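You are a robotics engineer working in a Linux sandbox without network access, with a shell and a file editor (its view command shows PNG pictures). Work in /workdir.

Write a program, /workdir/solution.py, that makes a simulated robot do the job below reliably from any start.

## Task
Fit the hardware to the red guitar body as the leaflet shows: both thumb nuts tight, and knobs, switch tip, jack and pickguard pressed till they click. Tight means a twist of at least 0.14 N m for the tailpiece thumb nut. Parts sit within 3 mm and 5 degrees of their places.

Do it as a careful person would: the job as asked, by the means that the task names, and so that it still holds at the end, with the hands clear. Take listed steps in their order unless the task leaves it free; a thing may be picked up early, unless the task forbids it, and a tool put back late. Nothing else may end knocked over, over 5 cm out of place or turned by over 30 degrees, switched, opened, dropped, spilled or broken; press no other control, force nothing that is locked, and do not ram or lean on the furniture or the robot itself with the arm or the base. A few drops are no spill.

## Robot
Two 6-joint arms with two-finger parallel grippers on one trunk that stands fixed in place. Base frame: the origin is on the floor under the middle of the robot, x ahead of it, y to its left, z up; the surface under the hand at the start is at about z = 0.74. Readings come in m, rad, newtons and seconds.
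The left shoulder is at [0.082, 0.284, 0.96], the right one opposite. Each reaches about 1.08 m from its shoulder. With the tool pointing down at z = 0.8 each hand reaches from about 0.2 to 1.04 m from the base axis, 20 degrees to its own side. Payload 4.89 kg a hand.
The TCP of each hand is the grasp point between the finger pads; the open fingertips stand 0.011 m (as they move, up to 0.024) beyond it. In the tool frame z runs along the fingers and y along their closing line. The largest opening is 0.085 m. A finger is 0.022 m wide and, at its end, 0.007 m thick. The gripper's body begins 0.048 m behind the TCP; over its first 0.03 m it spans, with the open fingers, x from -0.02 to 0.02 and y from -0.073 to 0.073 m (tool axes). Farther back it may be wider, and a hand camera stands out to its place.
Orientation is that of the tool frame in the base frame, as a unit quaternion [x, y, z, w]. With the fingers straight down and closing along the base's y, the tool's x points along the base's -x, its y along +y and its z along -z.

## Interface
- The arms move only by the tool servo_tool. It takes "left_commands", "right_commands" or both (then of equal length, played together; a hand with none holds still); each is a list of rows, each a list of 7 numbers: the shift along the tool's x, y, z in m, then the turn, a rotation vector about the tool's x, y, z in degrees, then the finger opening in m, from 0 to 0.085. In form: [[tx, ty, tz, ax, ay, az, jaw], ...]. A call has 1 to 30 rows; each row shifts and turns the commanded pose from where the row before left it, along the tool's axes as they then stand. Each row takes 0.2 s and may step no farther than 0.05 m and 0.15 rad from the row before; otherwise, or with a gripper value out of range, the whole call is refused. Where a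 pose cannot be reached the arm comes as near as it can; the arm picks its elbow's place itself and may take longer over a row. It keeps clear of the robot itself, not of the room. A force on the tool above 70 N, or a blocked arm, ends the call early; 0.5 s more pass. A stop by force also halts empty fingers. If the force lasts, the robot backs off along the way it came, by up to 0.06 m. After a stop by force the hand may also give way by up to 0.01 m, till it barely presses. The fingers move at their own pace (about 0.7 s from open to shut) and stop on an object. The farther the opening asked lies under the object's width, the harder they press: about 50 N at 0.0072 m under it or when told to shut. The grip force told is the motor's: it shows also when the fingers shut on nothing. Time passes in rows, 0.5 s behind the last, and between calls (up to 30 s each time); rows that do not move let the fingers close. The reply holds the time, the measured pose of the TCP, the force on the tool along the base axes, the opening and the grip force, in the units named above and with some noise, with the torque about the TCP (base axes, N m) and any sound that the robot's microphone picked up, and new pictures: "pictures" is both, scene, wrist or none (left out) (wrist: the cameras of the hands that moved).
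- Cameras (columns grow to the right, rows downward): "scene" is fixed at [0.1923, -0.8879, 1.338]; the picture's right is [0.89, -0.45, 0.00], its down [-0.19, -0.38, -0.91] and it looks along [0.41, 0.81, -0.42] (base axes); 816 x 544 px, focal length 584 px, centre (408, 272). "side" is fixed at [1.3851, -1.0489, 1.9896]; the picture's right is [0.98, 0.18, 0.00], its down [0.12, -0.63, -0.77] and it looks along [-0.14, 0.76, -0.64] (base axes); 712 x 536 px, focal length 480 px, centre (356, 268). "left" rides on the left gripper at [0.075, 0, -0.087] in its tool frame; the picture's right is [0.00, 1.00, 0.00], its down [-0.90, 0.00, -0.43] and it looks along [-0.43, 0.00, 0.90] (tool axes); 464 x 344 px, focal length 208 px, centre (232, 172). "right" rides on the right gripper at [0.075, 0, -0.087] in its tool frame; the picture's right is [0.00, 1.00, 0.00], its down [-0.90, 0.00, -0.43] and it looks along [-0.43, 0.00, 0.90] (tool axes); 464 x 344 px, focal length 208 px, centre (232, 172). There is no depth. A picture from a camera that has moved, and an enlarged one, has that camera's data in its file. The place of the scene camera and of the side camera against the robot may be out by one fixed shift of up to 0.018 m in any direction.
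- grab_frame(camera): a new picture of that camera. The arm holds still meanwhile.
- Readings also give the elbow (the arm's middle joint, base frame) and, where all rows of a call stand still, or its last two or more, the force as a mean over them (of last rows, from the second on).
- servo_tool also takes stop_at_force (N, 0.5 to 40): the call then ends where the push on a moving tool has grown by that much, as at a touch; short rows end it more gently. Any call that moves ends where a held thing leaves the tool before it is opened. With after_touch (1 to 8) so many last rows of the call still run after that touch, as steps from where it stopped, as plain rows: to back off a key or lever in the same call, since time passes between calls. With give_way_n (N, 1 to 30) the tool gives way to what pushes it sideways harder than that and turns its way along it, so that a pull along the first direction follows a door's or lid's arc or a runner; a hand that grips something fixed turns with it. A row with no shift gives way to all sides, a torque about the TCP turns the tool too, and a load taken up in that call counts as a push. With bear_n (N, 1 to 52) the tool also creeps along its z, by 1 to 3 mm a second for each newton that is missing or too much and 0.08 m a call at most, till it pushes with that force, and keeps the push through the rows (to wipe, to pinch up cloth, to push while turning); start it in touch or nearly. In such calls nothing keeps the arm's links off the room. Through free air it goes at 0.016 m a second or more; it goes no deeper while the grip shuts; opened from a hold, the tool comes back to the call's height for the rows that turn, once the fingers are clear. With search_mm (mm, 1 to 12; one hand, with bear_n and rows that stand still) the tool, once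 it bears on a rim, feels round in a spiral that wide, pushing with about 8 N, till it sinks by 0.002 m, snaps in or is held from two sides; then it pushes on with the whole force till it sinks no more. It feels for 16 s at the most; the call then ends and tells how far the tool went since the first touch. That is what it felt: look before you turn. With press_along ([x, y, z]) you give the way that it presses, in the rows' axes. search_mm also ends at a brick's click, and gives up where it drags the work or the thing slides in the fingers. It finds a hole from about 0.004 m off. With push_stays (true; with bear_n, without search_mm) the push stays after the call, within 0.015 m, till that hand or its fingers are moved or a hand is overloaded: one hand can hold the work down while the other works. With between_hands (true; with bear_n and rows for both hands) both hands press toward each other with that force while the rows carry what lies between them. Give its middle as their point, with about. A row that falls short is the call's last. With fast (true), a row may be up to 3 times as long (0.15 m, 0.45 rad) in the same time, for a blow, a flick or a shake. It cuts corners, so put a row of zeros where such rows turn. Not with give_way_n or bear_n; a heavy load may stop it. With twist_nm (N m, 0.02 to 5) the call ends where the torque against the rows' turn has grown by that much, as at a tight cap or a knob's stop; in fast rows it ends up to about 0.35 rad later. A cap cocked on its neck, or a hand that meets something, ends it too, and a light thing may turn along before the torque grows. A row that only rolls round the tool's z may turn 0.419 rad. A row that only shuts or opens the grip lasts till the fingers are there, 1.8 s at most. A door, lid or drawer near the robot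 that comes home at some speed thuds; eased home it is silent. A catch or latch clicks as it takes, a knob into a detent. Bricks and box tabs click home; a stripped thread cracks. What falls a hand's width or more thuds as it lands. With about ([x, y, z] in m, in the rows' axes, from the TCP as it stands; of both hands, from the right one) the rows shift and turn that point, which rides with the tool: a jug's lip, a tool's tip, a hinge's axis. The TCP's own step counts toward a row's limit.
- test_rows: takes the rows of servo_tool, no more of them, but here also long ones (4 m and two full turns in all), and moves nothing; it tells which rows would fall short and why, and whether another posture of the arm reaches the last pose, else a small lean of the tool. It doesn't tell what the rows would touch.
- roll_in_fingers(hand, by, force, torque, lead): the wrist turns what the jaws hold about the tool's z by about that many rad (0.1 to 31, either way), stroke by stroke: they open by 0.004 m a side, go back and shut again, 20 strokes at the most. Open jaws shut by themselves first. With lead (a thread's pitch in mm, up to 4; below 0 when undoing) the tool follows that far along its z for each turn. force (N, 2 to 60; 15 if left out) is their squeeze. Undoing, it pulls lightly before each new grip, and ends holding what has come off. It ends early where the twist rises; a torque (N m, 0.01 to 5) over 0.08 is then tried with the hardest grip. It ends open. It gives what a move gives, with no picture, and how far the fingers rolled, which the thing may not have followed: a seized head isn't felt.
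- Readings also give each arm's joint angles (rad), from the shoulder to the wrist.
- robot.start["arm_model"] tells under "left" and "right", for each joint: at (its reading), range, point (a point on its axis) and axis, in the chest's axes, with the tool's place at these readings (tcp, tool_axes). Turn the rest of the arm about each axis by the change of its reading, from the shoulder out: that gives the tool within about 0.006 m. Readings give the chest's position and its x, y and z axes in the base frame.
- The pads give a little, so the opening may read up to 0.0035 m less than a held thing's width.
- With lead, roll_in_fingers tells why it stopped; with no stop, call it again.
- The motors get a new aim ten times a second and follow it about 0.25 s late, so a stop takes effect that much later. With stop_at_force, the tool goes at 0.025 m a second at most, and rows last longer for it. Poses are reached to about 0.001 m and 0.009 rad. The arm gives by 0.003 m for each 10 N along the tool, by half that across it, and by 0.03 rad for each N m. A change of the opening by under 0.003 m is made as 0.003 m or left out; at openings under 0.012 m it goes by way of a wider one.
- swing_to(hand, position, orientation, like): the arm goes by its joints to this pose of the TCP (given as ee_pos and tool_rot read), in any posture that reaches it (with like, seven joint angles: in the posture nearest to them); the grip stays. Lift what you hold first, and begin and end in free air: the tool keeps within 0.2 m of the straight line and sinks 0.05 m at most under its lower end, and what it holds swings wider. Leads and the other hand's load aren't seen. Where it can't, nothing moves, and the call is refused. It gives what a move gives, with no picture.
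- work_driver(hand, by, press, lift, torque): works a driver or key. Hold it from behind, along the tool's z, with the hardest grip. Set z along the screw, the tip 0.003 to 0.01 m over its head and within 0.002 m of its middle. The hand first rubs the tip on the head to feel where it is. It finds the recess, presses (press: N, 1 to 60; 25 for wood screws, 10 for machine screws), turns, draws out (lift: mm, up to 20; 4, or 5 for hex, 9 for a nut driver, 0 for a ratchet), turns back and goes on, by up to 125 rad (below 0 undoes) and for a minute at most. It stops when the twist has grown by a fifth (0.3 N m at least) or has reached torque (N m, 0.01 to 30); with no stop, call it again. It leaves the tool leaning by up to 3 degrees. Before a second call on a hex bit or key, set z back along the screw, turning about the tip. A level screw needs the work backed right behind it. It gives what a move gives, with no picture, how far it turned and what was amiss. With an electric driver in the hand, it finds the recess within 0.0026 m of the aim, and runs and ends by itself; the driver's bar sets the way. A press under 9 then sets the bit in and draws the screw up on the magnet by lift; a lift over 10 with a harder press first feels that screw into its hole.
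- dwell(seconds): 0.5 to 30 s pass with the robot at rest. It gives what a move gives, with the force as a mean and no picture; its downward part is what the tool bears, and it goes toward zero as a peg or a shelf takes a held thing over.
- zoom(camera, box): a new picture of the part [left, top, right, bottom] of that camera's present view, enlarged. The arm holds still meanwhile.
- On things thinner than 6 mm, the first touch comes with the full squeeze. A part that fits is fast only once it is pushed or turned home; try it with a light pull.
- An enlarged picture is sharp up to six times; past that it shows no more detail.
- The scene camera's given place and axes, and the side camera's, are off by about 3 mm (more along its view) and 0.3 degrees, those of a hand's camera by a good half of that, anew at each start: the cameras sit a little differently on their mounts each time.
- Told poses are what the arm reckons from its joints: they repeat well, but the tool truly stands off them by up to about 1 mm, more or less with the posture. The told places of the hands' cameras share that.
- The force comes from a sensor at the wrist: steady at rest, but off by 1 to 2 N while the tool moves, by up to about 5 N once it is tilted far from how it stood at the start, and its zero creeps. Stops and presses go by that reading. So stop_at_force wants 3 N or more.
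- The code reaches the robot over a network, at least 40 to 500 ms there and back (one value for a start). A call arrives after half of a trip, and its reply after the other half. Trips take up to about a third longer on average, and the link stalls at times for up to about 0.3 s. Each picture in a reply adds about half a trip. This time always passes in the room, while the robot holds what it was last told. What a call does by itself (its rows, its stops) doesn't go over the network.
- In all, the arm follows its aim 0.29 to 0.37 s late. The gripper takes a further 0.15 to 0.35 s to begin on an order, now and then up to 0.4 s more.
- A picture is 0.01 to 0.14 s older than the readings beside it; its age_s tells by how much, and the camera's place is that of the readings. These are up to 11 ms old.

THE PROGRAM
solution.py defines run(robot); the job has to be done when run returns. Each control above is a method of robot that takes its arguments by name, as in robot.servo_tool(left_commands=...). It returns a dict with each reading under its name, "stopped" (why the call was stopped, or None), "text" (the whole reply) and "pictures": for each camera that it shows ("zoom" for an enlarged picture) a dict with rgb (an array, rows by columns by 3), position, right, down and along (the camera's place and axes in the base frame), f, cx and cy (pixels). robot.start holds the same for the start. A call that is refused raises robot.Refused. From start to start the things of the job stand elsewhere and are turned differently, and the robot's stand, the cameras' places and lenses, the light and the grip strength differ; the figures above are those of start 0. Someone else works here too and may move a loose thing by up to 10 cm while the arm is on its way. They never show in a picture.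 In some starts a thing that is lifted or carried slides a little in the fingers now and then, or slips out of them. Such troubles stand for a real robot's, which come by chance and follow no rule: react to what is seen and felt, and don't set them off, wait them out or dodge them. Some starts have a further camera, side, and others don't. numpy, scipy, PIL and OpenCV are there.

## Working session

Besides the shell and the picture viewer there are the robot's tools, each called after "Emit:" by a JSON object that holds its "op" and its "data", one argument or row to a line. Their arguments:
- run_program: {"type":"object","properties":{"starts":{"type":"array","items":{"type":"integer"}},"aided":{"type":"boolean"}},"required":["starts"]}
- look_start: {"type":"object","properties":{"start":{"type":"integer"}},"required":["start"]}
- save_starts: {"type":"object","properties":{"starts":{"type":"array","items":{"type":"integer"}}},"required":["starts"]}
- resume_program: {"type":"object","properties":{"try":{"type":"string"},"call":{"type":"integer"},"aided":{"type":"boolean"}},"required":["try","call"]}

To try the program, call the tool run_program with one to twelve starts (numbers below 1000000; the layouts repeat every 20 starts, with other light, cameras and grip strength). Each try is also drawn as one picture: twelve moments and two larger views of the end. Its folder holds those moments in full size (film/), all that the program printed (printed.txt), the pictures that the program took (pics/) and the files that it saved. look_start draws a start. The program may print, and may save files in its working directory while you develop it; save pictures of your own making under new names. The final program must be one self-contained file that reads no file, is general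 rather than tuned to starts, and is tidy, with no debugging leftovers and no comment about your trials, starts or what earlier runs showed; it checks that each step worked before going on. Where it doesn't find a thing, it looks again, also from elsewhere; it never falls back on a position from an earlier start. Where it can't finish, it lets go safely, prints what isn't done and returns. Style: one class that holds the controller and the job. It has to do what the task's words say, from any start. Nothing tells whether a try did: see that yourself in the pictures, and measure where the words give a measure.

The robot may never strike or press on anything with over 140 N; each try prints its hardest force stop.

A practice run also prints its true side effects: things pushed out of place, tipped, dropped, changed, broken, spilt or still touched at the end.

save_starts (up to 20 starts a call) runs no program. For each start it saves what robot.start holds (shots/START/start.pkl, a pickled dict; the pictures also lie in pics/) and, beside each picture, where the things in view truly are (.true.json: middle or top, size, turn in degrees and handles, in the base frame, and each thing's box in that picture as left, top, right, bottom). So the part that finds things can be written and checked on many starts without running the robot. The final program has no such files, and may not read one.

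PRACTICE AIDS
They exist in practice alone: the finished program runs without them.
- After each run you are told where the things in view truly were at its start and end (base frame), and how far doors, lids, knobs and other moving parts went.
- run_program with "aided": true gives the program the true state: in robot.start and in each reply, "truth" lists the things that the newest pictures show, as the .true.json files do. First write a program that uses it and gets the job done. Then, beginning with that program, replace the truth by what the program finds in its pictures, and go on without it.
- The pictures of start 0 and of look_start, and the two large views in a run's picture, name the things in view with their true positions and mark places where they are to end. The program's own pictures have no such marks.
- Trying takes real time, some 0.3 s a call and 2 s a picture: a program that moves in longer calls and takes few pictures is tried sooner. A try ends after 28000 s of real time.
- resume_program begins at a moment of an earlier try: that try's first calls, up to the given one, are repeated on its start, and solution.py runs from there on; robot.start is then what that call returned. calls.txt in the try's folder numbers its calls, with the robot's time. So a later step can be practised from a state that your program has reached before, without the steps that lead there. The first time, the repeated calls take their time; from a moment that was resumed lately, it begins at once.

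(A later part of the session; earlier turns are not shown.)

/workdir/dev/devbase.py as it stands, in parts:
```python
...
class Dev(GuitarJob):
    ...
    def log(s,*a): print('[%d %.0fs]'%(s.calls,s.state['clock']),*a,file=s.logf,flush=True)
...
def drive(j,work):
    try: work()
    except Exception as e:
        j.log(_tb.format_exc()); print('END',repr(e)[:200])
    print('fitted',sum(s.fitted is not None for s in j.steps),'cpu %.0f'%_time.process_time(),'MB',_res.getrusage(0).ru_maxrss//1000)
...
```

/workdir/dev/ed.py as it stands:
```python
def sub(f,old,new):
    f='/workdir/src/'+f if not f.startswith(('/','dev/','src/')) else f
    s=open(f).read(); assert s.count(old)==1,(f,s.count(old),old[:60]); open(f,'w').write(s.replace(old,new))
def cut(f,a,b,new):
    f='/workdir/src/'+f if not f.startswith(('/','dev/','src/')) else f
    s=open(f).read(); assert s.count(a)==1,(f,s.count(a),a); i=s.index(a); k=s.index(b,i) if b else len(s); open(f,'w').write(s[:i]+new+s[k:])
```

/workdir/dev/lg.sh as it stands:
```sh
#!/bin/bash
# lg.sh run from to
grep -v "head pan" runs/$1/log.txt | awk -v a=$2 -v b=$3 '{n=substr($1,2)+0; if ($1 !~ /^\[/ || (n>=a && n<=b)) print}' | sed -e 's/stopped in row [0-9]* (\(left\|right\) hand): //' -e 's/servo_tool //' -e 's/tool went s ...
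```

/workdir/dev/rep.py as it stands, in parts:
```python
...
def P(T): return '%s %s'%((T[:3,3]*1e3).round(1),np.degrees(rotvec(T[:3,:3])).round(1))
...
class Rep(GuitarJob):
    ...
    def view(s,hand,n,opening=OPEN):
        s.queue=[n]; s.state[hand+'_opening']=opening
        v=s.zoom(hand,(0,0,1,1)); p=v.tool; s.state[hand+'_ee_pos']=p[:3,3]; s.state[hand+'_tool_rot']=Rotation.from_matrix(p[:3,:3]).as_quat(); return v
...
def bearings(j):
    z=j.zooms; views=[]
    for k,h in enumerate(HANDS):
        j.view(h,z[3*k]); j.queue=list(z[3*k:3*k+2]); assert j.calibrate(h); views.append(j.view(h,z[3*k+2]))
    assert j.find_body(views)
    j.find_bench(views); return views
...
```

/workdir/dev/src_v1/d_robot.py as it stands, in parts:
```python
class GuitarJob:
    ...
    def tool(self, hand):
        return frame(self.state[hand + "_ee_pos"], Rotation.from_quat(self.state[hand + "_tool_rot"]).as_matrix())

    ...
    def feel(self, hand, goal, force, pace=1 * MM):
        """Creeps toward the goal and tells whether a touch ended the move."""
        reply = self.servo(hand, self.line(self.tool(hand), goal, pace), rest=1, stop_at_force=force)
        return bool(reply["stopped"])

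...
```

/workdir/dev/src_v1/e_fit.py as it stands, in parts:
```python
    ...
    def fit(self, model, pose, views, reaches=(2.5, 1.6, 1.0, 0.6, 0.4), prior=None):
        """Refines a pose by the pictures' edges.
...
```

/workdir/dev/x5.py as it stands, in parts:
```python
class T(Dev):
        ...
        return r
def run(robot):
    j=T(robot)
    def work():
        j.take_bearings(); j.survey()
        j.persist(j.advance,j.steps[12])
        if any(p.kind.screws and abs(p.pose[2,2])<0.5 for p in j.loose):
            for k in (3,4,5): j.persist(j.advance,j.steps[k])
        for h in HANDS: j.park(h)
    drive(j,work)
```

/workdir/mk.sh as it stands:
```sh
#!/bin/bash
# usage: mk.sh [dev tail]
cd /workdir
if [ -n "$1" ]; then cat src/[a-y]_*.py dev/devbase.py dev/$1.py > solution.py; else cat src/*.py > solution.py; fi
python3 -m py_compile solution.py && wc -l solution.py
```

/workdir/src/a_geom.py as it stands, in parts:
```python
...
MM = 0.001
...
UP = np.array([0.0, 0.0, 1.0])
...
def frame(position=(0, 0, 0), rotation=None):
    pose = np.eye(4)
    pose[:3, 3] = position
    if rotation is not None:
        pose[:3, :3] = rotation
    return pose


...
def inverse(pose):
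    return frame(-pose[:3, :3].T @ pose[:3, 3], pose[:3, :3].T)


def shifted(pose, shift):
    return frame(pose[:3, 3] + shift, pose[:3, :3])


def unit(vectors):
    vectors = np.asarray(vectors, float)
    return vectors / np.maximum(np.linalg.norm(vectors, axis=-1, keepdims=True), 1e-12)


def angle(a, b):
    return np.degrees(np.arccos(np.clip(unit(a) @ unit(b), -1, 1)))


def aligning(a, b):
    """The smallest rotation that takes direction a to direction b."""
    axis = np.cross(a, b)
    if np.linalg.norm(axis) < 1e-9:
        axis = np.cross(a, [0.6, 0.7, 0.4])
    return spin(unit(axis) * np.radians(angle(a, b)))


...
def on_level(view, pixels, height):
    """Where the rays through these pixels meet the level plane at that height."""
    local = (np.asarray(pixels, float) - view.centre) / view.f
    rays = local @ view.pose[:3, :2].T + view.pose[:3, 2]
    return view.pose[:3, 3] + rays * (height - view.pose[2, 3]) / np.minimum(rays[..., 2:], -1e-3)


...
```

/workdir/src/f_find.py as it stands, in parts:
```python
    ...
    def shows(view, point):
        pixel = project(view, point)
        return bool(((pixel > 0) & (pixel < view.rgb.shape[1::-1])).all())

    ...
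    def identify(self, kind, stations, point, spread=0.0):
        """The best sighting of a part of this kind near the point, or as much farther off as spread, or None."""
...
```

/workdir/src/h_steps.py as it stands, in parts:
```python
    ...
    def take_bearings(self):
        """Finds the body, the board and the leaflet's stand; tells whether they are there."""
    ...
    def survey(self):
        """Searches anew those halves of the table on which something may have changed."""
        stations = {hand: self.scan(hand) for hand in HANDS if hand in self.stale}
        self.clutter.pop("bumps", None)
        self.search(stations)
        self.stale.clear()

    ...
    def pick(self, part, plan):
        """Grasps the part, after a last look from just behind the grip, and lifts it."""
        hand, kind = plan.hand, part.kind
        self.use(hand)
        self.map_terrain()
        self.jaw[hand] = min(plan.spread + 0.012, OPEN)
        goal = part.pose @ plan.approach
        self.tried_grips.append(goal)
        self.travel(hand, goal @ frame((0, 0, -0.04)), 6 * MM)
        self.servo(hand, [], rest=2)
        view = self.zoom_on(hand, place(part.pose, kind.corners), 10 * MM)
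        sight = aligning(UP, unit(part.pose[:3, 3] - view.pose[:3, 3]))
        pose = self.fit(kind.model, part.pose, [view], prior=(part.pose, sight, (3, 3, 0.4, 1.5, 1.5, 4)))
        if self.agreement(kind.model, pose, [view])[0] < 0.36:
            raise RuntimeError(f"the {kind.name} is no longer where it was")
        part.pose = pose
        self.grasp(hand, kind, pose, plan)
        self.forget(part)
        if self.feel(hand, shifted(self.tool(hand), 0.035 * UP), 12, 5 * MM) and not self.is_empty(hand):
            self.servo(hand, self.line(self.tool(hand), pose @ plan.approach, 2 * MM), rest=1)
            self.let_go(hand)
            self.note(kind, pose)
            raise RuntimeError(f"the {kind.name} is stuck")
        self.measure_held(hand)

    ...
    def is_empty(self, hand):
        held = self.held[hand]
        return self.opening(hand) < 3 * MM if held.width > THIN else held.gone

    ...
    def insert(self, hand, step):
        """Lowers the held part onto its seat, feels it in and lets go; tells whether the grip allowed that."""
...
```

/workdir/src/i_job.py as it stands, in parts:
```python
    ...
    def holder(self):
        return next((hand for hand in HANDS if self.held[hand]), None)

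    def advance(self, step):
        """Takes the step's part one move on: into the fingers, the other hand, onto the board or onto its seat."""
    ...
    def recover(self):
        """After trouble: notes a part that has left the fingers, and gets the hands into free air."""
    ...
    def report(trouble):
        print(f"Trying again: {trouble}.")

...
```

Emit:
{"op": "run_program", "data": {
  "starts": [400,408,419,403],
  "aided": true
}}

```text
start 400: the program ran to its end; ended at 963 s after 422 calls; force stops 0; side effects: none; picture: runs/034_start400/film.png
truly, at the start (base frame, m): cream bar pickup middle [0.781, 0.289, 0.761], turned 77.0 degrees; black bar pickup middle [0.912, 0.309, 0.757], turned 129.0 degrees; six-saddle bridge middle [0.568, 0.178, 0.755], turned 157.0 degrees; stop tailpiece middle [0.73, 0.373, 0.754], turned -145.0 degrees; control plate middle [0.83, -0.325, 0.764], turned -90.0 degrees; amber control knob middle [0.913, -0.309, 0.748], turned -95.0 degrees; amber control knob middle [0.786, -0.301, 0.757], turned 148.0 degrees; amber control knob middle [0.671, -0.26, 0.757], turned 97.0 degrees; tailpiece thumb nut middle [0.557, 0.262, 0.754], turned -99.0 degrees; tailpiece thumb nut middle [0.567, 0.403, 0.75], turned -175.0 degrees; switch tip middle [0.542, -0.395, 0.746], turned 133.0 degrees; output jack cup middle [0.577, -0.167, 0.762], turned 95.0 degrees; raised pickguard middle [0.659, -0.422, 0.753], turned -55.0 degrees; guitar work board middle [0.715, -0.01, 0.752], turned -90.0 degrees; half-size guitar body middle [0.734, -0.005, 0.779], turned -90.0 degrees; blue patch plug middle [0.805, 0.432, 0.747], turned -90.0 degrees
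truly, at the end (base frame, m): cream bar pickup middle [0.781, 0.289, 0.761], turned 77.0 degrees; black bar pickup middle [0.913, 0.309, 0.757], turned 129.0 degrees; six-saddle bridge middle [0.568, 0.178, 0.755], turned 157.0 degrees; stop tailpiece middle [0.735, 0.09, 0.795], turned -90.0 degrees; control plate middle [0.83, -0.325, 0.764], turned -90.0 degrees; amber control knob middle [0.913, -0.309, 0.748], turned -95.0 degrees; amber control knob middle [0.786, -0.301, 0.757], turned 148.0 degrees; amber control knob middle [0.671, -0.26, 0.757], turned 97.0 degrees; tailpiece thumb nut middle [0.776, 0.09, 0.806], turned -124.0 degrees; tailpiece thumb nut middle [0.694, 0.09, 0.806], turned -135.0 degrees; switch tip middle [0.542, -0.395, 0.746], turned 133.0 degrees; output jack cup middle [0.577, -0.167, 0.762], turned 95.0 degrees; raised pickguard middle [0.664, -0.073, 0.788], turned -90.0 degrees
fitted 4 cpu 147 MB 473

start 408: the program ran to its end; ended at 189 s after 121 calls; force stops 0; side effects: none; picture: runs/034_start408/film.png
truly, at the start (base frame, m): cream bar pickup middle [0.783, 0.256, 0.761], turned -153.0 degrees; black bar pickup middle [0.81, 0.335, 0.761], turned -94.0 degrees; six-saddle bridge middle [0.82, 0.406, 0.746], turned -44.0 degrees; stop tailpiece middle [0.668, 0.391, 0.754], turned -8.0 degrees; control plate middle [0.882, -0.309, 0.764], turned -19.0 degrees; amber control knob middle [0.76, -0.265, 0.757], turned -90.0 degrees; amber control knob middle [0.768, -0.303, 0.757], turned -88.0 degrees; amber control knob middle [0.887, -0.401, 0.748], turned 138.0 degrees; tailpiece thumb nut middle [0.547, 0.238, 0.75], turned -44.0 degrees; tailpiece thumb nut middle [0.582, 0.164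, 0.754], turned 0.0 degrees; switch tip middle [0.651, -0.225, 0.755], turned 113.0 degrees; output jack cup middle [0.62, -0.419, 0.753], turned 102.0 degrees; raised pickguard middle [0.566, -0.242, 0.753], turned 163.0 degrees; half-size guitar body middle [0.734, -0.005, 0.779], turned -90.0 degrees; guitar work board middle [0.715, -0.01, 0.752], turned -90.0 degrees; yellow patch plug middle [0.805, -0.452, 0.747], turned -90.0 degrees
truly, at the end (base frame, m): cream bar pickup middle [0.783, 0.256, 0.761], turned -153.0 degrees; black bar pickup middle [0.81, 0.335, 0.761], turned -94.0 degrees; six-saddle bridge middle [0.82, 0.406, 0.746], turned -44.0 degrees; stop tailpiece middle [0.668, 0.391, 0.754], turned -8.0 degrees; control plate middle [0.882, -0.309, 0.764], turned -19.0 degrees; amber control knob middle [0.76, -0.265, 0.757], turned -90.0 degrees; amber control knob middle [0.768, -0.303, 0.757], turned -88.0 degrees; amber control knob middle [0.887, -0.401, 0.748], turned 138.0 degrees; tailpiece thumb nut middle [0.547, 0.238, 0.75], turned -44.0 degrees; tailpiece thumb nut middle [0.582, 0.164, 0.754], turned 0.0 degrees; switch tip middle [0.651, -0.225, 0.755], turned 113.0 degrees; output jack cup middle [0.62, -0.419, 0.753], turned 102.0 degrees; raised pickguard middle [0.664, -0.074, 0.788], turned -90.0 degrees
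fitted 1 cpu 130 MB 470

start 419: the program ran to its end; ended at 204 s after 146 calls; force stops 0; side effects: none; picture: runs/034_start419/film.png
truly, at the start (base frame, m): cream bar pickup middle [1.033, 0.335, 0.752], turned 180.0 degrees; black bar pickup middle [0.817, 0.293, 0.761], turned -64.0 degrees; six-saddle bridge middle [0.607, 0.131, 0.755], turned -132.0 degrees; stop tailpiece middle [0.63, 0.358, 0.754], turned -73.0 degrees; control plate middle [0.88, -0.275, 0.764], turned -90.0 degrees; amber control knob middle [0.993, -0.252, 0.748], turned 89.0 degrees; amber control knob middle [0.817, -0.261, 0.757], turned 141.0 degrees; amber control knob middle [0.778, -0.373, 0.75], turned 12.0 degrees; tailpiece thumb nut middle [0.757, 0.433, 0.754], turned -40.0 degrees; tailpiece thumb nut middle [0.591, 0.262, 0.745], turned -32.0 degrees; switch tip middle [0.591, -0.09, 0.746], turned 108.0 degrees; output jack cup middle [0.775, -0.184, 0.762], turned 59.0 degrees; raised pickguard middle [0.62, -0.201, 0.753], turned 158.0 degrees; blue patch plug middle [0.855, 0.482, 0.747], turned -90.0 degrees; blue patch plug middle [0.855, 0.524, 0.747], turned -90.0 degrees; guitar work board middle [0.765, 0.04, 0.752], turned -90.0 degrees
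truly, at the end (base frame, m): cream bar pickup middle [1.033, 0.335, 0.752], turned 180.0 degrees; black bar pickup middle [0.817, 0.293, 0.761], turned -64.0 degrees; six-saddle bridge middle [0.607, 0.131, 0.755], turned -132.0 degrees; stop tailpiece middle [0.63, 0.358, 0.754], turned -73.0 degrees; control plate middle [0.88, -0.275, 0.764], turned -90.0 degrees; amber control knob middle [0.993, -0.252, 0.748], turned 89.0 degrees; amber control knob middle [0.817, -0.261, 0.757], turned 141.0 degrees; amber control knob middle [0.778, -0.373, 0.75], turned 12.0 degrees; tailpiece thumb nut middle [0.757, 0.433, 0.754], turned -40.0 degrees; tailpiece thumb nut middle [0.591, 0.262, 0.745], turned -32.0 degrees; switch tip middle [0.591, -0.09, 0.746], turned 108.0 degrees; output jack cup middle [0.775, -0.184, 0.762], turned 59.0 degrees; raised pickguard middle [0.714, -0.024, 0.788], turned -90.0 degrees
fitted 1 cpu 118 MB 473

start 403: the program ran to its end; ended at 2374 s after 573 calls; force stops 0; side effects: none; picture: runs/034_start403/film.png
truly, at the start (base frame, m): cream bar pickup middle [1.013, 0.284, 0.752], turned -59.0 degrees; black bar pickup middle [0.822, 0.363, 0.761], turned -23.0 degrees; six-saddle bridge middle [0.694, 0.259, 0.755], turned -76.0 degrees; stop tailpiece middle [0.625, 0.16, 0.754], turned 1.0 degrees; control plate middle [0.935, -0.294, 0.763], turned 178.0 degrees; amber control knob middle [0.81, -0.265, 0.757], turned -90.0 degrees; amber control knob middle [0.841, -0.332, 0.757], turned 92.0 degrees; amber control knob middle [0.774, -0.421, 0.752], turned 7.0 degrees; tailpiece thumb nut middle [0.64, 0.343, 0.754], turned -77.0 degrees; tailpiece thumb nut middle [0.595, 0.388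, 0.75], turned 88.0 degrees; switch tip middle [0.951, -0.357, 0.746], turned -90.0 degrees; output jack cup middle [0.613, -0.143, 0.762], turned -90.0 degrees; raised pickguard middle [0.608, -0.357, 0.753], turned -59.0 degrees; blue patch plug middle [0.855, 0.432, 0.747], turned -90.0 degrees; blue patch plug middle [0.855, 0.474, 0.747], turned -90.0 degrees; red patch plug middle [0.855, 0.516, 0.747], turned -90.0 degrees
truly, at the end (base frame, m): cream bar pickup middle [1.013, 0.284, 0.752], turned -59.0 degrees; black bar pickup middle [0.822, 0.363, 0.761], turned -23.0 degrees; six-saddle bridge middle [0.694, 0.259, 0.755], turned -76.0 degrees; stop tailpiece middle [0.785, 0.087, 0.795], turned 90.0 degrees; control plate middle [0.938, -0.295, 0.763], turned 179.0 degrees; amber control knob middle [0.81, -0.265, 0.757], turned -90.0 degrees; amber control knob middle [0.841, -0.332, 0.757], turned 92.0 degrees; amber control knob middle [0.773, -0.423, 0.752], turned 7.0 degrees; tailpiece thumb nut middle [0.827, 0.087, 0.806], turned -107.0 degrees; tailpiece thumb nut middle [0.745, 0.087, 0.806], turned -132.0 degrees; switch tip middle [0.951, -0.357, 0.746], turned -90.0 degrees; output jack cup middle [0.613, -0.143, 0.762], turned -90.0 degrees; raised pickguard middle [0.715, -0.076, 0.788], turned -90.0 degrees
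fitted 4 cpu 160 MB 483
```

```bash
cd /workdir; ls runs | tail -4; dev/lg.sh 034_start400 60 430 220 | grep -v -E "body 0|over \[|let go" | head -120
```

```text
034_start400
034_start403
034_start408
034_start419
[66 49s] SURVEY ['left', 'right'] 104s control plate [ 831. -326.  765.] t0 0.74/0.56; pickguard [ 660. -421.  754.] t21 0.75/0.48; cream pickup [781. 288. 762.] t0 0.68/0.49; knob [ 914. -310.  749.] t179 0.80/0.48; bri
[72 85s] inspect pickguard [ 659.7 -421.5  754. ] tilt 21.2 share 0.74 rating 0.49 | truth d [0.7 0.5 1. ] tilt 22
[72 85s] plan seat right cost 6.5 lean 21 grip lean 0 width 41.8 spread 56.0 in hand [-28.   -3.4  26.2] [  -0. -180.   -0.] t 1
[75 92s]   last look 0.87
[85 108s]    before shut F [-0.4  0.2  0.5] w 56.2 tool [ 655.9 -394.4  782.1] [ -72.7 -144.6   19.3] part [ 660.6 -421.6  754.2] [-14.2  17.3 -52.8] | truth d [1.6 0.4 1.2] tilt 22
[87 110s]    after shut F [-0.6  0.7  3.5] w 41.1 | truth d [1.6 0.4 1.2] tilt 22
[89 113s]   held 0.77 SLID [ 0.5 -0.5  1. ] [ 0.2 -0.2 -0.5] w 41.1
[97 123s]   held 0.73  [ 0.2  0.1 -0.2] [-0.1  0.  -0.1] w 41.1
[102 131s]     felt [-0.3 -0.2  8. ] F [0.1 0.1 1. ] w 41.1
[103 133s]     felt [-0.5 -0.1  8. ] F [0.2 0.1 0.8] w 41.1
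[104 137s]   > the right : [-0.0003, 0.0013, -0.0067] | it sank and bears again, or is held from two sides
[104 137s]     searched [-0.7  1.   1. ] F [-0.7 -0.6  1.5] w 41.1
[107 142s]     pressed [-0.7  1.   0.9] F [-0.4  0.5  4.8] w 41.1
[108 145s]   > heard: snap
[112 151s]     pressed [-0.8  1.5  0. ] F [2.5 0.9 2.2] w 41.1
[123 164s] EXAM pickguard ok share 0.82 aside 0.2 above 0.2 lean 0.5 fast | truth d [0.4 0.4 0.7] tilt 0
[130 176s] inspect tailpiece [730.2 372.4 754.8] tilt 0.8 share 0.69 rating 0.43 | truth d [ 0.2 -0.6  0.8] tilt 0
[130 176s] plan seat left cost 2.0 lean 1 grip lean 0 width 17.6 spread 32.0 in hand [ 0.   0.  20.5] [-180.   -0.   -0.] t 0
[133 182s]   last look 0.82
[145 203s]   held 0.72 SLID [-0.5 -0.  -0.9] [-0.1  1.  -0.3] w 18.1
[153 212s]   held 0.77 SLID [-0.3 -0.1  0.7] [ 0.2 -1.3  0.2] w 18.1
[161 220s]   held 0.78  [-0.2  0.   0.4] [ 0.1 -0.4 -0.1] w 18.1
[166 232s]     felt [ 0.1  0.4 -0.3] F [-0.1  0.1  0.2] w 18.1
[177 242s] EXAM tailpiece ok share 0.70 aside 0.6 above -0.7 lean 0.3  | truth d [0.1 0.3 0.8] tilt 0
[183 250s] inspect thumb nut [557.  261.5 755. ] tilt 0.4 share 0.69 rating 0.43 | truth d [ 0.  -0.5  1. ] tilt 0
[183 250s] plan seat left cost 1.0 lean 0 grip lean 0 width 21.0 spread 35.0 in hand [-0.  -0.  19.4] [ 23.5 178.5   0. ] t 0
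[186 254s]   last look 0.76
[198 276s]   held 0.90  [-0.2  0.  -0.1] [ 0.1 -1.3  0. ] w 20.7
[206 284s]   held 0.91  [-0.   0.   0.1] [ 0.1 -0.2 -0. ] w 20.7
[211 293s]     felt [-0.5 -0.3  5.2] F [-0.6  0.1  0.3] w 20.7
[212 345s]   > roll_in_fingers fingers rolled: 12.008 | strokes: 6
[213 388s]   > roll_in_fingers fingers rolled: 12.008 | strokes: 5
[214 440s]   > roll_in_fingers fingers rolled: 12.008 | strokes: 5
[215 465s]   > roll_in_fingers fingers rolled: 1.902 | strokes: 3 | stopped: the twist at the wrist rose to the torque asked for
[215 465s]     screwed [-0.9 -0.1 -1.7] F [-0.5 -0.1 -0.2] w 29.6
[226 476s] EXAM thumb nut ok share 0.70 aside 0.1 above -0.3 lean 0.0 fast | truth d [-0.5  0.2  0.8] tilt 0
[232 484s]   scallop [5.2 4.6 8.9] FOOLED
[232 484s] inspect thumb nut [566.9 402.8 750. ] tilt 90.0 share 0.68 rating 0.29 | truth d [-0.1 -0.2  0. ] tilt 90
[232 484s] plan upright left cost 13.0 lean 31 grip lean 60 width 21.0 spread 35.0 in hand [-0.  -0.  20.6] [-90.7 -90.7  52.4] t 1
[235 493s]   last look 0.67
[247 514s]   held 0.82 SLID [-5.6 -0.1  4.2] [ 0.2  0.1 -0.3] w 19.2
[255 532s]   held 0.83  [0. 0. 0.] [-0.  -0.1  0. ] w 19.2
[258 539s] set down [614.7 340.9 758. ] tilt 30 lean 30
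[264 550s] inspect thumb nut [624.9 338.5 755. ] tilt 0.7 share 0.69 rating 0.43 | truth d [-0.1 -0.5  1. ] tilt 180
[264 550s] plan seat left cost 1.2 lean 1 grip lean 0 width 21.0 spread 35.0 in hand [-0.  -0.  19.4] [ 23.5 178.5   0. ] t 0
[267 554s]   last look 0.75
[279 574s]   held 0.88  [-0.4 -0.   0. ] [-0.1 -0.7 -0. ] w 19.6
[287 583s]   held 0.96  [-0.1  0.   0.1] [ 0.1  0.  -0. ] w 19.6
[292 594s]     felt [-0.5 -0.3 -0.6] F [-0.3  0.1  0.9] w 19.6
[293 597s]     felt [-0.3 -0.3 24.7] F [-0.5  0.  -0.7] w 19.6
[294 597s]   held 0.94  [-0.  0.  0.] [-0.  0. -0.] w 19.6
[301 609s]   held 0.85  [ 0.1 -0.  -0. ] [-0.1  0.1  0. ] w 19.2
[305 618s] set down [686.7 221.5 754.7] tilt 180 lean 0
[317 631s] inspect thumb nut [686.7 221.9 755. ] tilt 178.7 share 0.66 rating 0.40 | truth d [-0.3 -0.1  1. ] tilt 180
[317 631s] plan lying left cost 31.6 lean 44 grip lean 135 width 21.0 spread 35.0 in hand [ 6.  -0.  22.5] [ 63.5   8.4 153.3] t 1
[320 637s]   last look 0.84
[332 658s]   held 0.95  [-0.5  0.  -0.1] [-0.4 -1.4  0.4] w 19.2
[339 672s]   held 0.82  [-0. -0.  0.] [-0.1 -0.   0.1] w 19.2
[343 681s] set down [687.5 221.3 760.2] tilt 100 lean 37
[349 688s]   scallop [ 6.7 10.9  9.9] 
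[349 688s] inspect thumb nut [689.2 222.  759.2] tilt 90.0 share 0.71 rating 0.34 | truth d [ 0.2 -0.   0.2] tilt 90
[349 688s] plan upright left cost 20.7 lean 33 grip lean 60 width 21.0 spread 35.0 in hand [ 3.   0.  22.6] [-31.3 116.8 -18.1] t 1
[352 693s]   last look 0.77
[361 709s]   held 0.79  [-0.5  0.3 -0.1] [-0.6 -0.5 -1.1] w 20.0
[368 722s]   held 0.83  [ 0.   0.  -0.1] [-0.6  0.2 -1.1] w 20.0
[372 730s] set down [687.4 221.4 758.9] tilt 30 lean 30
[378 737s] inspect thumb nut [692.5 222.8 755.3] tilt 0.1 share 0.65 rating 0.39 | truth d [-0.5 -0.2  1.3] tilt 0
[378 737s] plan seat left cost 1.5 lean 0 grip lean 0 width 21.0 spread 35.0 in hand [-0.   0.  19.4] [ 90.  155.9   0. ] t 0
[381 742s]   last look 0.72
[393 763s]   held 0.84  [-0.6  0.   0. ] [-0.1 -0.  -0. ] w 20.7
[401 772s]   held 0.94  [-0.1 -0.   0.2] [ 0.2 -0.  -0. ] w 20.7
[406 781s]     felt [ 0.1 -0.4  5.4] F [-0.7  0.3  0.6] w 20.7
[407 832s]   > roll_in_fingers fingers rolled: 12.008 | strokes: 6
[408 874s]   > roll_in_fingers fingers rolled: 12.008 | strokes: 5
[409 925s]   > roll_in_fingers fingers rolled: 12.008 | strokes: 5
[410 948s]   > roll_in_fingers fingers rolled: 1.239 | strokes: 3 | stopped: the twist at the wrist rose to the torque asked for
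[410 948s]     screwed [ 0.9  0.  -0.2] F [-0.5 -0.4  0.1] w 29.2
[421 958s] EXAM thumb nut ok share 0.69 aside 0.1 above -0.4 lean 0.2 fast | truth d [-0.5 -0.5  0.8] tilt 0
```

```bash
cd /workdir && dev/lg.sh 034_start403 67 600 200 | grep -v -E "body 0|over \[|let go|roll_in|held 0|last look" | head -100; for s in 408 419; do echo == $s; dev/lg.sh 034_start$s 67 600 220 | grep -v -E "body 0|over \[|let go|roll_in" | head -30; done
```

```text
[72 110s] inspect pickguard [ 606.9 -355.9  752.8] tilt 34.3 share 0.88 rating 0.63 | truth d [-1.1  1.1 -0.2] tilt 34
[72 110s] plan seat right cost 7.3 lean 34 grip lean 0 width 48.2 spread 62.0 in hand [-25.    0.2  26. ] [-180.   -0.   -0.] t 1
[86 140s]    before shut F [0.5 1.2 0. ] w 62.4 tool [ 604.1 -380.9  777.5] [-133.7   72.2  -32.4] part [ 604.9 -355.1  752.5] [ 25.7 -24.6 -55. ] | truth d [-3.1  1.9 -0.5] tilt 34
[88 144s]    after shut F [ 0.6  1.4 -0.3] w 48.1 | truth d [-2.1  1.9 -0.5] tilt 34
[89 146s]   > the held thing left the tool
[94 158s] TROUBLE the pickguard is stuck
[101 171s] inspect pickguard [ 610.7 -359.8  753.1] tilt 33.0 share 0.85 rating 0.59 | truth d [-1.3  1.2  0.1] tilt 33
[101 171s] plan seat right cost 7.2 lean 32 grip lean 15 width 48.1 spread 62.0 in hand [ 9.8 -0.3 28.9] [  0. 165.   0.] t 0
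[115 201s]    before shut F [ 0.4  0.9 -0.2] w 62.4 tool [ 605.5 -378.6  776.5] [ 75.  145.2  44.2] part [ 610.6 -360.9  753. ] [ 24.2 -24.6 -57.3] | truth d [-1.4  0.1 -0. ] tilt 33
[117 204s]    after shut F [ 0.4  0.7 -0.3] w 47.6 | truth d [ 0.6  0.1 -0. ] tilt 32
[126 219s] TROUBLE the body is not where it was expected
[146 260s]     felt [ 0.3 -0.7  7.9] F [0.  0.7 0.7] w 47.3
[147 262s]     felt [ 0.3 -0.7  7.9] F [0.  0.8 0.6] w 47.3
[148 268s]   > the right : [0.0002, 0.0025, -0.0068] | it sank and bears again, or is held from two sides
[148 268s]     searched [0.6 1.9 1. ] F [ 0.1 -0.2  1. ] w 47.3
[152 276s]     pressed [0.3 1.2 1.1] F [0.1 0.8 2.6] w 47.3
[153 279s]   > heard: snap
[158 288s]     pressed [ 0.5  1.5 -1.7] F [3.9 2.7 1.9] w 47.3
[170 307s] EXAM pickguard ok share 0.88 aside 0.1 above -0.1 lean 0.3 fast | truth d [-0.2  1.2  0.2] tilt 0
[177 323s] inspect tailpiece [625.8 159.5 754.5] tilt 0.3 share 0.69 rating 0.39 | truth d [ 0.8 -0.5  0.5] tilt 0
[177 323s] plan seat left cost 2.8 lean 0 grip lean 0 width 17.6 spread 32.0 in hand [-10.  -0.  22.] [-180.   -0.   -0.] t 0
[205 380s]     felt [-0.1 -0.2  0. ] F [-0.7  0.3  1. ] w 17.9
[216 394s] EXAM tailpiece ok share 0.70 aside 0.5 above -0.7 lean 0.3  | truth d [0.5 0.2 0.6] tilt 0
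[222 405s] inspect thumb nut [640.6 342.5 755.1] tilt 0.7 share 0.68 rating 0.42 | truth d [ 0.6 -0.5  1.1] tilt 0
[222 405s] plan seat left cost 1.2 lean 1 grip lean 0 width 21.0 spread 35.0 in hand [-0.  -0.  19.4] [ 23.5 178.5   0. ] t 0
[250 457s]     felt [-0.2 -0.1  5.4] F [-0.6  0.   1.6] w 19.2
[254 630s]     screwed [-0.2  0.1 -1.5] F [-1.   0.2 -0.1] w 29.6
[265 643s] EXAM thumb nut ok share 0.73 aside 0.2 above -0.6 lean 0.3 fast | truth d [ 0.8 -0.4  0.8] tilt 0
[271 653s] inspect thumb nut [611.4 142.8 760.8] NONE  | truth d [-214.6   53.8  -45.2] tilt 0
[271 653s] TROUBLE the thumb nut is not where it was expected
[277 663s]   scallop [ 4.2  2.  10.4] FOOLED
[277 663s] inspect thumb nut [595.1 388.3 750.1] tilt 89.9 share 0.68 rating 0.24 | truth d [0.1 0.3 0.1] tilt 90
[277 663s] plan upright left cost 13.4 lean 30 grip lean 60 width 21.0 spread 35.0 in hand [-3.   0.  21.6] [155.9   0.  -90. ] t 1
[302 718s] set down [664.5 340.9 759.4] tilt 30 lean 27
[308 730s] inspect thumb nut [669.4 338.2 754.8] tilt 0.3 share 0.70 rating 0.44 | truth d [0.4 0.2 0.8] tilt 180
[308 730s] plan seat left cost 1.3 lean 0 grip lean 0 width 21.0 spread 35.0 in hand [-0.  -0.  19.4] [ 23.5 178.5   0. ] t 0
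[336 781s]     felt [ 0.1 -0.2  7.3] F [-0.8  0.1 -0.3] w 19.5
[341 1037s]     screwed [-0.7 -1.4  6.6] F [-0.9  0.3  0.3] w 29.1
[352 1050s] EXAM thumb nut ok share 0.66 aside 0.5 above -0.6 lean 0.1  | truth d [ 0.1 -0.2  1.2] tilt 180
[358 1065s]     felt [ 0.9 -0.2 -0.3] F [-1.2  0.6  0.5] w 31.2
[363 1319s]     screwed [-0.7  1.1  2. ] F [-0.5  0.5 -0.3] w 29.6
[374 1331s] EXAM thumb nut ok share 0.68 aside 0.6 above -0.4 lean 0.2  | truth d [ 1.  -0.5  1.3] tilt 180
[380 1346s]     felt [ 0.6 -1.   1.1] F [-0.6  0.2  1. ] w 31.2
[385 1601s]     screwed [-0.2 -0.8  3.7] F [-1.6  0.7  0.3] w 31.2
[396 1614s] EXAM thumb nut ok share 0.63 aside 0.5 above -0.8 lean 0.2  | truth d [0.1 0.3 0.6] tilt 180
[402 1629s]     felt [ 0.8  0.  -0.3] F [-1.2  0.4  0.5] w 30.7
[407 1880s]     screwed [-0.9  0.2  1.8] F [-1.3  0.4  0.1] w 29.6
[418 1893s] EXAM thumb nut ok share 0.63 aside 0.8 above -0.6 lean 0.2  | truth d [ 1.  -0.   1.4] tilt 180
[418 1893s] TROUBLE the thumb nut does not sit right
[424 1902s] inspect thumb nut [745.3  86.1 807. ] tilt 1.4 share 0.65 rating 0.39 | truth d [1.3 0.1 1. ] tilt 180
[424 1902s] plan seat left cost 1.7 lean 1 grip lean 0 width 21.0 spread 35.0 in hand [-0.  -0.  19.4] [ 23.5 178.5   0. ] t 0
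[452 1955s]     felt [-0.2 -0.5 -0.8] F [-1.5  0.6  4.7] w 20.8
[453 1958s]     felt [ 0.7  0.5 22.5] F [-1.1  0.5 -1.1] w 20.8
[464 1982s] set down [780.4 222.4 754.7] tilt 180 lean 0
[470 1991s] inspect thumb nut [780.7 222.8 754.9] tilt 179.6 share 0.70 rating 0.44 | truth d [ 0.7 -0.2  0.9] tilt 180
[470 1991s] plan lying left cost 32.0 lean 45 grip lean 135 width 21.0 spread 35.0 in hand [ 6.  -0.  22.5] [ 63.5   8.4 153.3] t 1
[495 2048s] set down [779.7 221.5 762.8] tilt 100 lean 36
[501 2058s]   scallop [ 7.1 12.5 14.2] 
[501 2058s] inspect thumb nut [782.9 220.5 759.3] tilt 89.9 share 0.66 rating 0.32 | truth d [ 0.9 -0.5  0.3] tilt 90
[501 2058s] plan upright left cost 21.0 lean 32 grip lean 60 width 21.0 spread 35.0 in hand [ 3.  -0.  22.6] [-46.7 112.7 -27. ] t 0
[526 2112s] set down [780.1 221.4 758.9] tilt 30 lean 29
[532 2121s] inspect thumb nut [784.2 222.  755.1] tilt 0.3 share 0.68 rating 0.42 | truth d [ 0.2 -0.   1.1] tilt 0
[532 2121s] plan seat left cost 1.8 lean 0 grip lean 0 width 21.0 spread 35.0 in hand [-0.   0.  19.4] [ 90.  155.9   0. ] t 1
[557 2168s]     felt [-0.4  0.3  5.3] F [-2.3  1.1 -2. ] w 20.3
[561 2354s]     screwed [-0.5  0.5  1.8] F [-1.6  0.5 -0.4] w 29.6
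[572 2367s] EXAM thumb nut ok share 0.73 aside 0.0 above -0.6 lean 0.3 fast | truth d [ 0.6 -0.2  0.8] tilt 0
== 408
[72 100s] inspect pickguard [ 566.7 -241.9  754.2] tilt 21.8 share 0.77 rating 0.44 | truth d [0.7 0.1 1.2] tilt 22
[72 100s] plan seat right cost 4.1 lean 22 grip lean 0 width 48.2 spread 62.0 in hand [-25.    0.2  24.2] [-180.   -0.   -0.] t 0
[75 106s]   last look 0.78
[85 125s]    before shut F [0.3 0.  0.5] w 62.6 tool [ 536.4 -241.8  773.3] [ 22.9 165.5  26.8] part [ 566.  -242.2  754. ] [-16.  -26.1 161.4] | truth d [-0.  -0.2  1. ] tilt 22
[87 128s]    after shut F [ 0.2 -0.1  0.8] w 48.3 | truth d [-0.  -0.2  1. ] tilt 22
[89 131s]   held 0.70  [-0.3  0.1  0.3] [ 0.7  0.1 -0.2] w 48.3
[97 145s]   held 0.79  [ 0.  -0.2 -0.2] [-0.4 -0.2  0.2] w 48.3
[102 156s]     felt [-0.3 -0.3  1.7] F [-0.8 -0.6  1. ] w 48.3
[105 162s]     pressed [-0.4 -0.5  1. ] F [ 0.2 -0.7  4.7] w 48.3
[106 165s]   > heard: snap
[109 170s]     pressed [-0.8 -0.4 -3.1] F [ 1.  -0.6  5.9] w 47.9
[120 183s] EXAM pickguard ok share 0.75 aside 0.2 above 0.2 lean 0.3 fast | truth d [0.3 0.8 0.7] tilt 0
== 419
[72 86s] inspect pickguard [ 620.  -201.6  753.7] tilt 21.2 share 0.77 rating 0.47 | truth d [ 0.  -0.6  0.7] tilt 21
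[72 86s] plan seat right cost 4.3 lean 21 grip lean 0 width 48.2 spread 62.0 in hand [-25.    0.2  24.2] [-180.   -0.   -0.] t 0
[75 93s]   last look 0.85
[85 109s]    before shut F [-0.2  0.1 -0.6] w 62.3 tool [ 592.3 -198.3  772.1] [ 30.8 163.6  25. ] part [ 620.7 -201.8  753.7] [-16.6 -24.3 156.6] | truth d [ 0.7 -0.8  0.7] tilt 21
[87 111s]    after shut F [-0.3  0.1 -0.3] w 48.3 | truth d [ 0.7 -1.8  0.7] tilt 21
[89 114s]   held 0.78 SLID [0.5 0.1 1.1] [-0.1 -0.3  0.2] w 48.3
[98 127s]   held 0.83  [ 0.1 -0.  -0.2] [ 0.4 -0.1 -0. ] w 48.3
[103 136s]     felt [0.3 0.1 8.1] F [0.3 0.4 1. ] w 48.3
[104 138s]     felt [0.3 0.1 8.1] F [0.3 0.2 1.1] w 48.3
[105 142s]   > the right : [0.0007, 0.0014, -0.0064] | it sank and bears again, or is held from two sides
[105 142s]     searched [0.9 1.3 1.5] F [-0.2  0.   4.2] w 47.9
[109 149s]     pressed [0.9 1.2 1.3] F [-0.3 -0.2  5.3] w 47.9
[113 156s]     pressed [ 1.2  1.7 -3.4] F [2.7 0.1 5.8] w 47.9
[124 168s] EXAM pickguard ok share 0.80 aside 0.3 above 1.7 lean 0.4  | truth d [-0.6 -0.4  0. ] tilt 0
[130 181s]     felt [ 0.5 -0.1 -0.5] F [ 0.4 -0.4  1. ] w 0.0
[131 183s]   > heard: snap
[135 190s]     pressed [-0.1 -0.1 -1.7] F [1.6 2.1 4. ] w 0.0
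[145 198s] EXAM pickguard ok share 0.82 aside 0.2 above -0.0 lean 0.5 fast | truth d [-0.4 -0.4 -0.5] tilt 0
```

```bash
cd /workdir && cat > dev/t_guard.py <<'EOF'
import sys; sys.path.insert(0,'/workdir/dev')
from rep import *
run=sys.argv[1]
j=Rep(run); bearings(j); kind=j.kinds['pickguard']
L=[l.split() for l in open(j.dir+'/calls.txt') if l[0].isdigit()]
s=''.join({'zoom':'z','servo_tool':'s','roll_in_fingers':'R'}.get(l[-1],'?') for l in L)
pt=np.array([float(x) for x in sys.argv[2:5]])
for m in re.finditer(r'(?=z(s{1,3})z(s{1,3})z(s{2,5})z(s{6,14})z)',s):
    n=m.start(); zs=[int(L[k][0]) for k in range(n,len(s)) if s[k]=='z'][:5]
    views=[j.view('right',z) for z in zs[:3]]
    if not all(j.shows(v,pt) for v in views) or np.linalg.norm(on_level(views[1],np.array(views[1].rgb.shape[1::-1])/2,0.755)-pt)>0.02: continue
    one=j.identify(kind,[[v] for v in views],pt)
    if not one: continue
    pose=j.fit(kind.model,one.pose,views,(1,0.6,0.4)); v=j.view('right',zs[3],0.07)
    g=v.tool@frame((0,0,0.04)); sight=aligning(UP,unit(pose[:3,3]-v.pose[:3,3]))
    p2=j.fit(kind.model,pose,[v],prior=(pose,sight,(3,3,0.4,1.5,1.5,4)))
    print(zs,'pose',P(pose),'tilt %.0f share %.2f'%(angle(pose[:3,2],UP),one.share),'| tool in part',P(inverse(pose)@g),'| last look',P(inverse(pose)@p2),'servo calls',len(m.group(4)))
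EOF
export OMP_NUM_THREADS=1; (python3 dev/t_guard.py 030_start408 0.566 -0.242 0.753; python3 dev/t_guard.py 030_start403 0.608 -0.357 0.753) > /tmp/a.txt 2>&1 & python3 dev/t_guard.py 030_start419 0.62 -0.201 0.753; wait; cat /tmp/a.txt; tail -3 runs/030_start419/calls.txt
```

```text
[854, 856, 858, 861, 876] pose [ 619.6 -201.9  753.4] [-17.1 -24.6 155.8] tilt 21 share 0.81 | tool in part [-33.5   2.2  26.2] [178.2   0.1  23.4] | last look [-0.6 -0.8 -0.1] [ 0.2 -0.2 -0. ] servo calls 14
[776, 778, 780, 783, 798] pose [ 566.4 -242.1  754.3] [-16.3 -26.7 160.8] tilt 22 share 0.77 | tool in part [-32.9   2.7  25.3] [-178.     0.8  -23.2] | last look [-0.1  0.2  0.1] [-0.3 -0.8 -0. ] servo calls 14
[798, 800, 802, 805, 820] pose [ 568.2 -243.4  754.2] [-14.6 -26.6 170.5] tilt 20 share 0.74 | tool in part [-32.6   2.7  25. ] [-178.2   -0.3  -23.7] | last look [-0.1  0.4  0. ] [-0.3 -0.5  0. ] servo calls 14
[845, 847, 849, 853, 868] pose [ 606.4 -355.8  752.9] [ 26.5 -25.3 -55.8] tilt 35 share 0.86 | tool in part [23.3 -0.3 27.1] [179.9  -0.2  -0. ] | last look [-1.4 -1.1  0.4] [-0.2 -0.   0.1] servo calls 14
948 1749.8 s servo_tool
949 1749.9 s zoom
950 1766.6 s servo_tool
```

```bash
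cd /workdir && python3 - <<'EOF'
import sys; sys.path.insert(0,'/workdir/dev')
from ed import *
sub('h_steps.py','''        if self.feel(hand, shifted(self.tool(hand), 0.035 * UP), 12, 5 * MM) and not self.is_empty(hand):
''','''        stopped = self.feel(hand, shifted(self.tool(hand), 0.035 * UP), 12, 5 * MM)
        if self.held[hand].gone:
            raise RuntimeError(f"the {kind.name} slipped as it was lifted")
        if stopped:
''')
s=open('dev/x5.py').read()
s=s[:s.index('def run(')]+'''def run(robot):
    j=T(robot)
    def work():
        j.take_bearings(); j.stale={'right'}
        k=j.kinds['pickguard']; keep=dict(j.kinds); j.kinds={'pickguard':k}; j.survey(); j.kinds=keep
        g=k.grips; cost=g.cost.copy(); step=j.steps[12]
        near=(np.linalg.norm(g.pose[:,:3,3]-np.array([-33,2.5,25.5])*MM,axis=1)<4*MM)&(np.abs(g.pose[:,0,2]-0.26)<0.03)&(np.abs(g.pose[:,1,2])<0.02)
        j.log('forced',near.sum()); g.cost[near]-=6
        for _ in range(3):
            try:
                j.advance(step)
                if j.holder(): break
            except RuntimeError as e: j.report(e); j.recover()
    drive(j,work)
'''
open('dev/x6.py','w').write(s)
EOF
./mk.sh x6
```

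```text
2578 solution.py
```

Emit:
{"op": "run_program", "data": {
  "starts": [408,419],
  "aided": true
}}

```text
start 408: the program ran to its end; ended at 203 s after 114 calls; force stops 0; side effects: eg guard is still touched; picture: runs/035_start408/film.png
truly, at the start (base frame, m): cream bar pickup middle [0.783, 0.256, 0.761], turned -153.0 degrees; black bar pickup middle [0.81, 0.335, 0.761], turned -94.0 degrees; six-saddle bridge middle [0.82, 0.406, 0.746], turned -44.0 degrees; stop tailpiece middle [0.668, 0.391, 0.754], turned -8.0 degrees; control plate middle [0.882, -0.309, 0.764], turned -19.0 degrees; amber control knob middle [0.76, -0.265, 0.757], turned -90.0 degrees; amber control knob middle [0.768, -0.303, 0.757], turned -88.0 degrees; amber control knob middle [0.887, -0.401, 0.748], turned 138.0 degrees; tailpiece thumb nut middle [0.547, 0.238, 0.75], turned -44.0 degrees; tailpiece thumb nut middle [0.582, 0.164, 0.754], turned 0.0 degrees; switch tip middle [0.651, -0.225, 0.755], turned 113.0 degrees; output jack cup middle [0.62, -0.419, 0.753], turned 102.0 degrees; raised pickguard middle [0.566, -0.242, 0.753], turned 163.0 degrees; half-size guitar body middle [0.734, -0.005, 0.779], turned -90.0 degrees; guitar work board middle [0.715, -0.01, 0.752], turned -90.0 degrees; yellow patch plug middle [0.805, -0.452, 0.747], turned -90.0 degrees
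truly, at the end (base frame, m): cream bar pickup middle [0.783, 0.256, 0.761], turned -153.0 degrees; black bar pickup middle [0.81, 0.335, 0.761], turned -94.0 degrees; six-saddle bridge middle [0.82, 0.406, 0.746], turned -44.0 degrees; stop tailpiece middle [0.668, 0.391, 0.754], turned -8.0 degrees; control plate middle [0.882, -0.309, 0.764], turned -19.0 degrees; amber control knob middle [0.76, -0.265, 0.757], turned -90.0 degrees; amber control knob middle [0.768, -0.303, 0.757], turned -88.0 degrees; amber control knob middle [0.887, -0.401, 0.748], turned 138.0 degrees; tailpiece thumb nut middle [0.547, 0.238, 0.75], turned -44.0 degrees; tailpiece thumb nut middle [0.582, 0.164, 0.754], turned 0.0 degrees; switch tip middle [0.651, -0.225, 0.755], turned 113.0 degrees; output jack cup middle [0.62, -0.419, 0.753], turned 102.0 degrees; raised pickguard middle [0.571, -0.211, 0.788], turned -175.0 degrees; guitar work board middle [0.715, -0.01, 0.752], turned -90.0 degrees; half-size guitar body middle [0.734, -0.005, 0.779], turned -90.0 degrees; yellow patch plug middle [0.805, -0.452, 0.747], turned -90.0 degrees
fitted 0 cpu 55 MB 431

start 419: the program ran to its end; ended at 88 s after 60 calls; force stops 0; side effects: eg guard is still touched; picture: runs/035_start419/film.png
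truly, at the start (base frame, m): cream bar pickup middle [1.033, 0.335, 0.752], turned 180.0 degrees; black bar pickup middle [0.817, 0.293, 0.761], turned -64.0 degrees; six-saddle bridge middle [0.607, 0.131, 0.755], turned -132.0 degrees; stop tailpiece middle [0.63, 0.358, 0.754], turned -73.0 degrees; control plate middle [0.88, -0.275, 0.764], turned -90.0 degrees; amber control knob middle [0.993, -0.252, 0.748], turned 89.0 degrees; amber control knob middle [0.817, -0.261, 0.757], turned 141.0 degrees; amber control knob middle [0.778, -0.373, 0.75], turned 12.0 degrees; tailpiece thumb nut middle [0.757, 0.433, 0.754], turned -40.0 degrees; tailpiece thumb nut middle [0.591, 0.262, 0.745], turned -32.0 degrees; switch tip middle [0.591, -0.09, 0.746], turned 108.0 degrees; output jack cup middle [0.775, -0.184, 0.762], turned 59.0 degrees; raised pickguard middle [0.62, -0.201, 0.753], turned 158.0 degrees; blue patch plug middle [0.855, 0.482, 0.747], turned -90.0 degrees; blue patch plug middle [0.855, 0.524, 0.747], turned -90.0 degrees; guitar work board middle [0.765, 0.04, 0.752], turned -90.0 degrees
truly, at the end (base frame, m): cream bar pickup middle [1.033, 0.335, 0.752], turned 180.0 degrees; black bar pickup middle [0.817, 0.293, 0.761], turned -64.0 degrees; six-saddle bridge middle [0.607, 0.131, 0.755], turned -132.0 degrees; stop tailpiece middle [0.63, 0.358, 0.754], turned -73.0 degrees; control plate middle [0.88, -0.275, 0.764], turned -90.0 degrees; amber control knob middle [0.993, -0.252, 0.748], turned 89.0 degrees; amber control knob middle [0.817, -0.261, 0.757], turned 141.0 degrees; amber control knob middle [0.778, -0.373, 0.75], turned 12.0 degrees; tailpiece thumb nut middle [0.757, 0.433, 0.754], turned -40.0 degrees; tailpiece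 thumb nut middle [0.591, 0.262, 0.745], turned -32.0 degrees; switch tip middle [0.591, -0.09, 0.746], turned 108.0 degrees; output jack cup middle [0.775, -0.184, 0.762], turned 59.0 degrees; raised pickguard middle [0.62, -0.2, 0.788], turned 159.0 degrees; yellow patch plug middle [0.855, -0.402, 0.747], turned -90.0 degrees; guitar work board middle [0.765, 0.04, 0.752], turned -90.0 degrees; half-size guitar body middle [0.784, 0.045, 0.779], turned -90.0 degrees
fitted 0 cpu 39 MB 431
```

```bash
cd /workdir; for s in 408 419; do echo == $s; dev/lg.sh 035_start$s 30 600 240 | grep -v -E "body 0|over \[|let go|roll_in|SURVEY" | head -30; done; ls runs/035_start408
```

```text
== 408
[37 44s] forced 12
[43 68s] inspect pickguard [ 566.6 -242.1  754.3] tilt 21.6 share 0.75 rating 0.43 | truth d [ 0.6 -0.1  1.3] tilt 22
[43 68s] plan seat right cost 0.4 lean 21 grip lean 15 width 41.8 spread 56.0 in hand [25.3  3.4 33.2] [-178.5   -0.   -23.5] t 0
[46 75s]   last look 0.81
[56 93s]    before shut F [-0.5  0.2 -0.1] w 56.4 tool [ 591.6 -263.   781.7] [ -19.7 -172.   -31.7] part [ 566.7 -242.4  754.4] [-15.2 -27.2 161.4] | truth d [ 0.7 -0.4  1.4] tilt 22
[58 96s]    after shut F [-0.2  0.1  0.2] w 0.0 | truth d [ -0.3 -24.4  -0.6] tilt 26
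[60 101s]   missed F [-0.6  0.6 -0.2] w 56.4 shut at 0.0
[60 101s] last look 0.81 F [-0.6  0.6 -0.2] w 56.4
[60 101s] TROUBLE the fingers missed the pickguard
[73 119s] inspect pickguard [ 566.  -216.2  754.5] tilt 21.9 share 0.72 rating 0.42 | truth d [ 1.  -0.2  1.5] tilt 22
[73 119s] plan seat right cost 0.4 lean 21 grip lean 15 width 41.8 spread 56.0 in hand [25.3  3.4 33.2] [-178.5   -0.   -23.5] t 0
[76 136s]   last look 0.82
[86 154s]    before shut F [-0.4  0.3  0.3] w 56.4 tool [ 590.2 -235.8  781.5] [ -17.2 -172.1  -31.5] part [ 565.7 -216.1  754.5] [-15.1 -28.  163.2] | truth d [ 0.7 -0.1  1.5] tilt 22
[87 156s]   > the held thing left the tool
[88 156s]    after shut F [-0.4  8.4 12.8] w 7.5 | truth d [-2.3 -9.1 -5.5] tilt 32
[90 162s]   missed F [-0.2  0.1  0.1] w 56.1 shut at 7.5
[90 162s] last look 0.82 F [-0.2  0.1  0.1] w 56.1
[90 162s] TROUBLE the fingers missed the pickguard
[97 172s] inspect pickguard [ 572.  -211.6  754.3] tilt 17.9 share 0.76 rating 0.44 | truth d [1.  0.4 1.3] tilt 18
[97 172s] plan seat right cost -1.0 lean 17 grip lean 15 width 41.8 spread 56.0 in hand [25.3  3.4 31.2] [-178.5   -0.   -23.5] t 0
[100 178s]   last look 0.86
[110 196s]    before shut F [-0.6  0.3 -0.2] w 56.1 tool [ 601.5 -219.7  780.2] [  10.4 -170.7  -23.2] part [ 572.4 -211.9  754.3] [  11.4   24.3 -173.1] | truth d [1.4 0.1 1.3] tilt 18
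[112 199s]    after shut F [-0.5  0.5  0.2] w 41.5 | truth d [ 1.4 -0.9  1.3] tilt 17
[114 202s]   held 0.85 SLID [0.4 0.2 0.8] [ 0.4  0.5 -0.6] w 41.5
== 419
[37 37s] forced 12
[43 60s] inspect pickguard [ 620.1 -201.6  753. ] tilt 18.6 share 0.76 rating 0.45 | truth d [ 0.1 -0.6 -0. ] tilt 21
[43 60s] plan seat right cost -0.8 lean 18 grip lean 15 width 41.8 spread 56.0 in hand [25.3  3.4 31.2] [-178.5   -0.   -23.5] t 0
[46 66s]   last look 0.90
[56 82s]    before shut F [ 0.1 -0.6 -0.5] w 56.2 tool [ 644.8 -222.2  778.8] [ -28.5 -172.3  -28.9] part [ 621.1 -201.6  753.5] [-15.9 -22.5 156.7] | truth d [ 1.1 -0.6  0.5] tilt 21
[58 85s]    after shut F [ 0.4 -0.7 -0.4] w 40.7 | truth d [ 1.1 -1.6  0.5] tilt 20
[60 88s]   held 0.87 SLID [0.7 0.2 1.1] [ 0.2  0.4 -1.3] w 40.7
calls.txt
film
film.png
log.txt
o0037_map.png
o0043_insp_pickguard.jpg
o0056_open.jpg
o0058_shut.jpg
o0060_last_pickguard.jpg
o0073_insp_pickguard.jpg
o0086_open.jpg
o0088_shut.jpg
o0090_last_pickguard.jpg
o0097_insp_pickguard.jpg
o0110_open.jpg
o0112_shut.jpg
o0114_held_pickguard.jpg
pics
printed.txt
snap0037.pkl
snap0061.pkl
snap0091.pkl
solution.py
start.pkl
```

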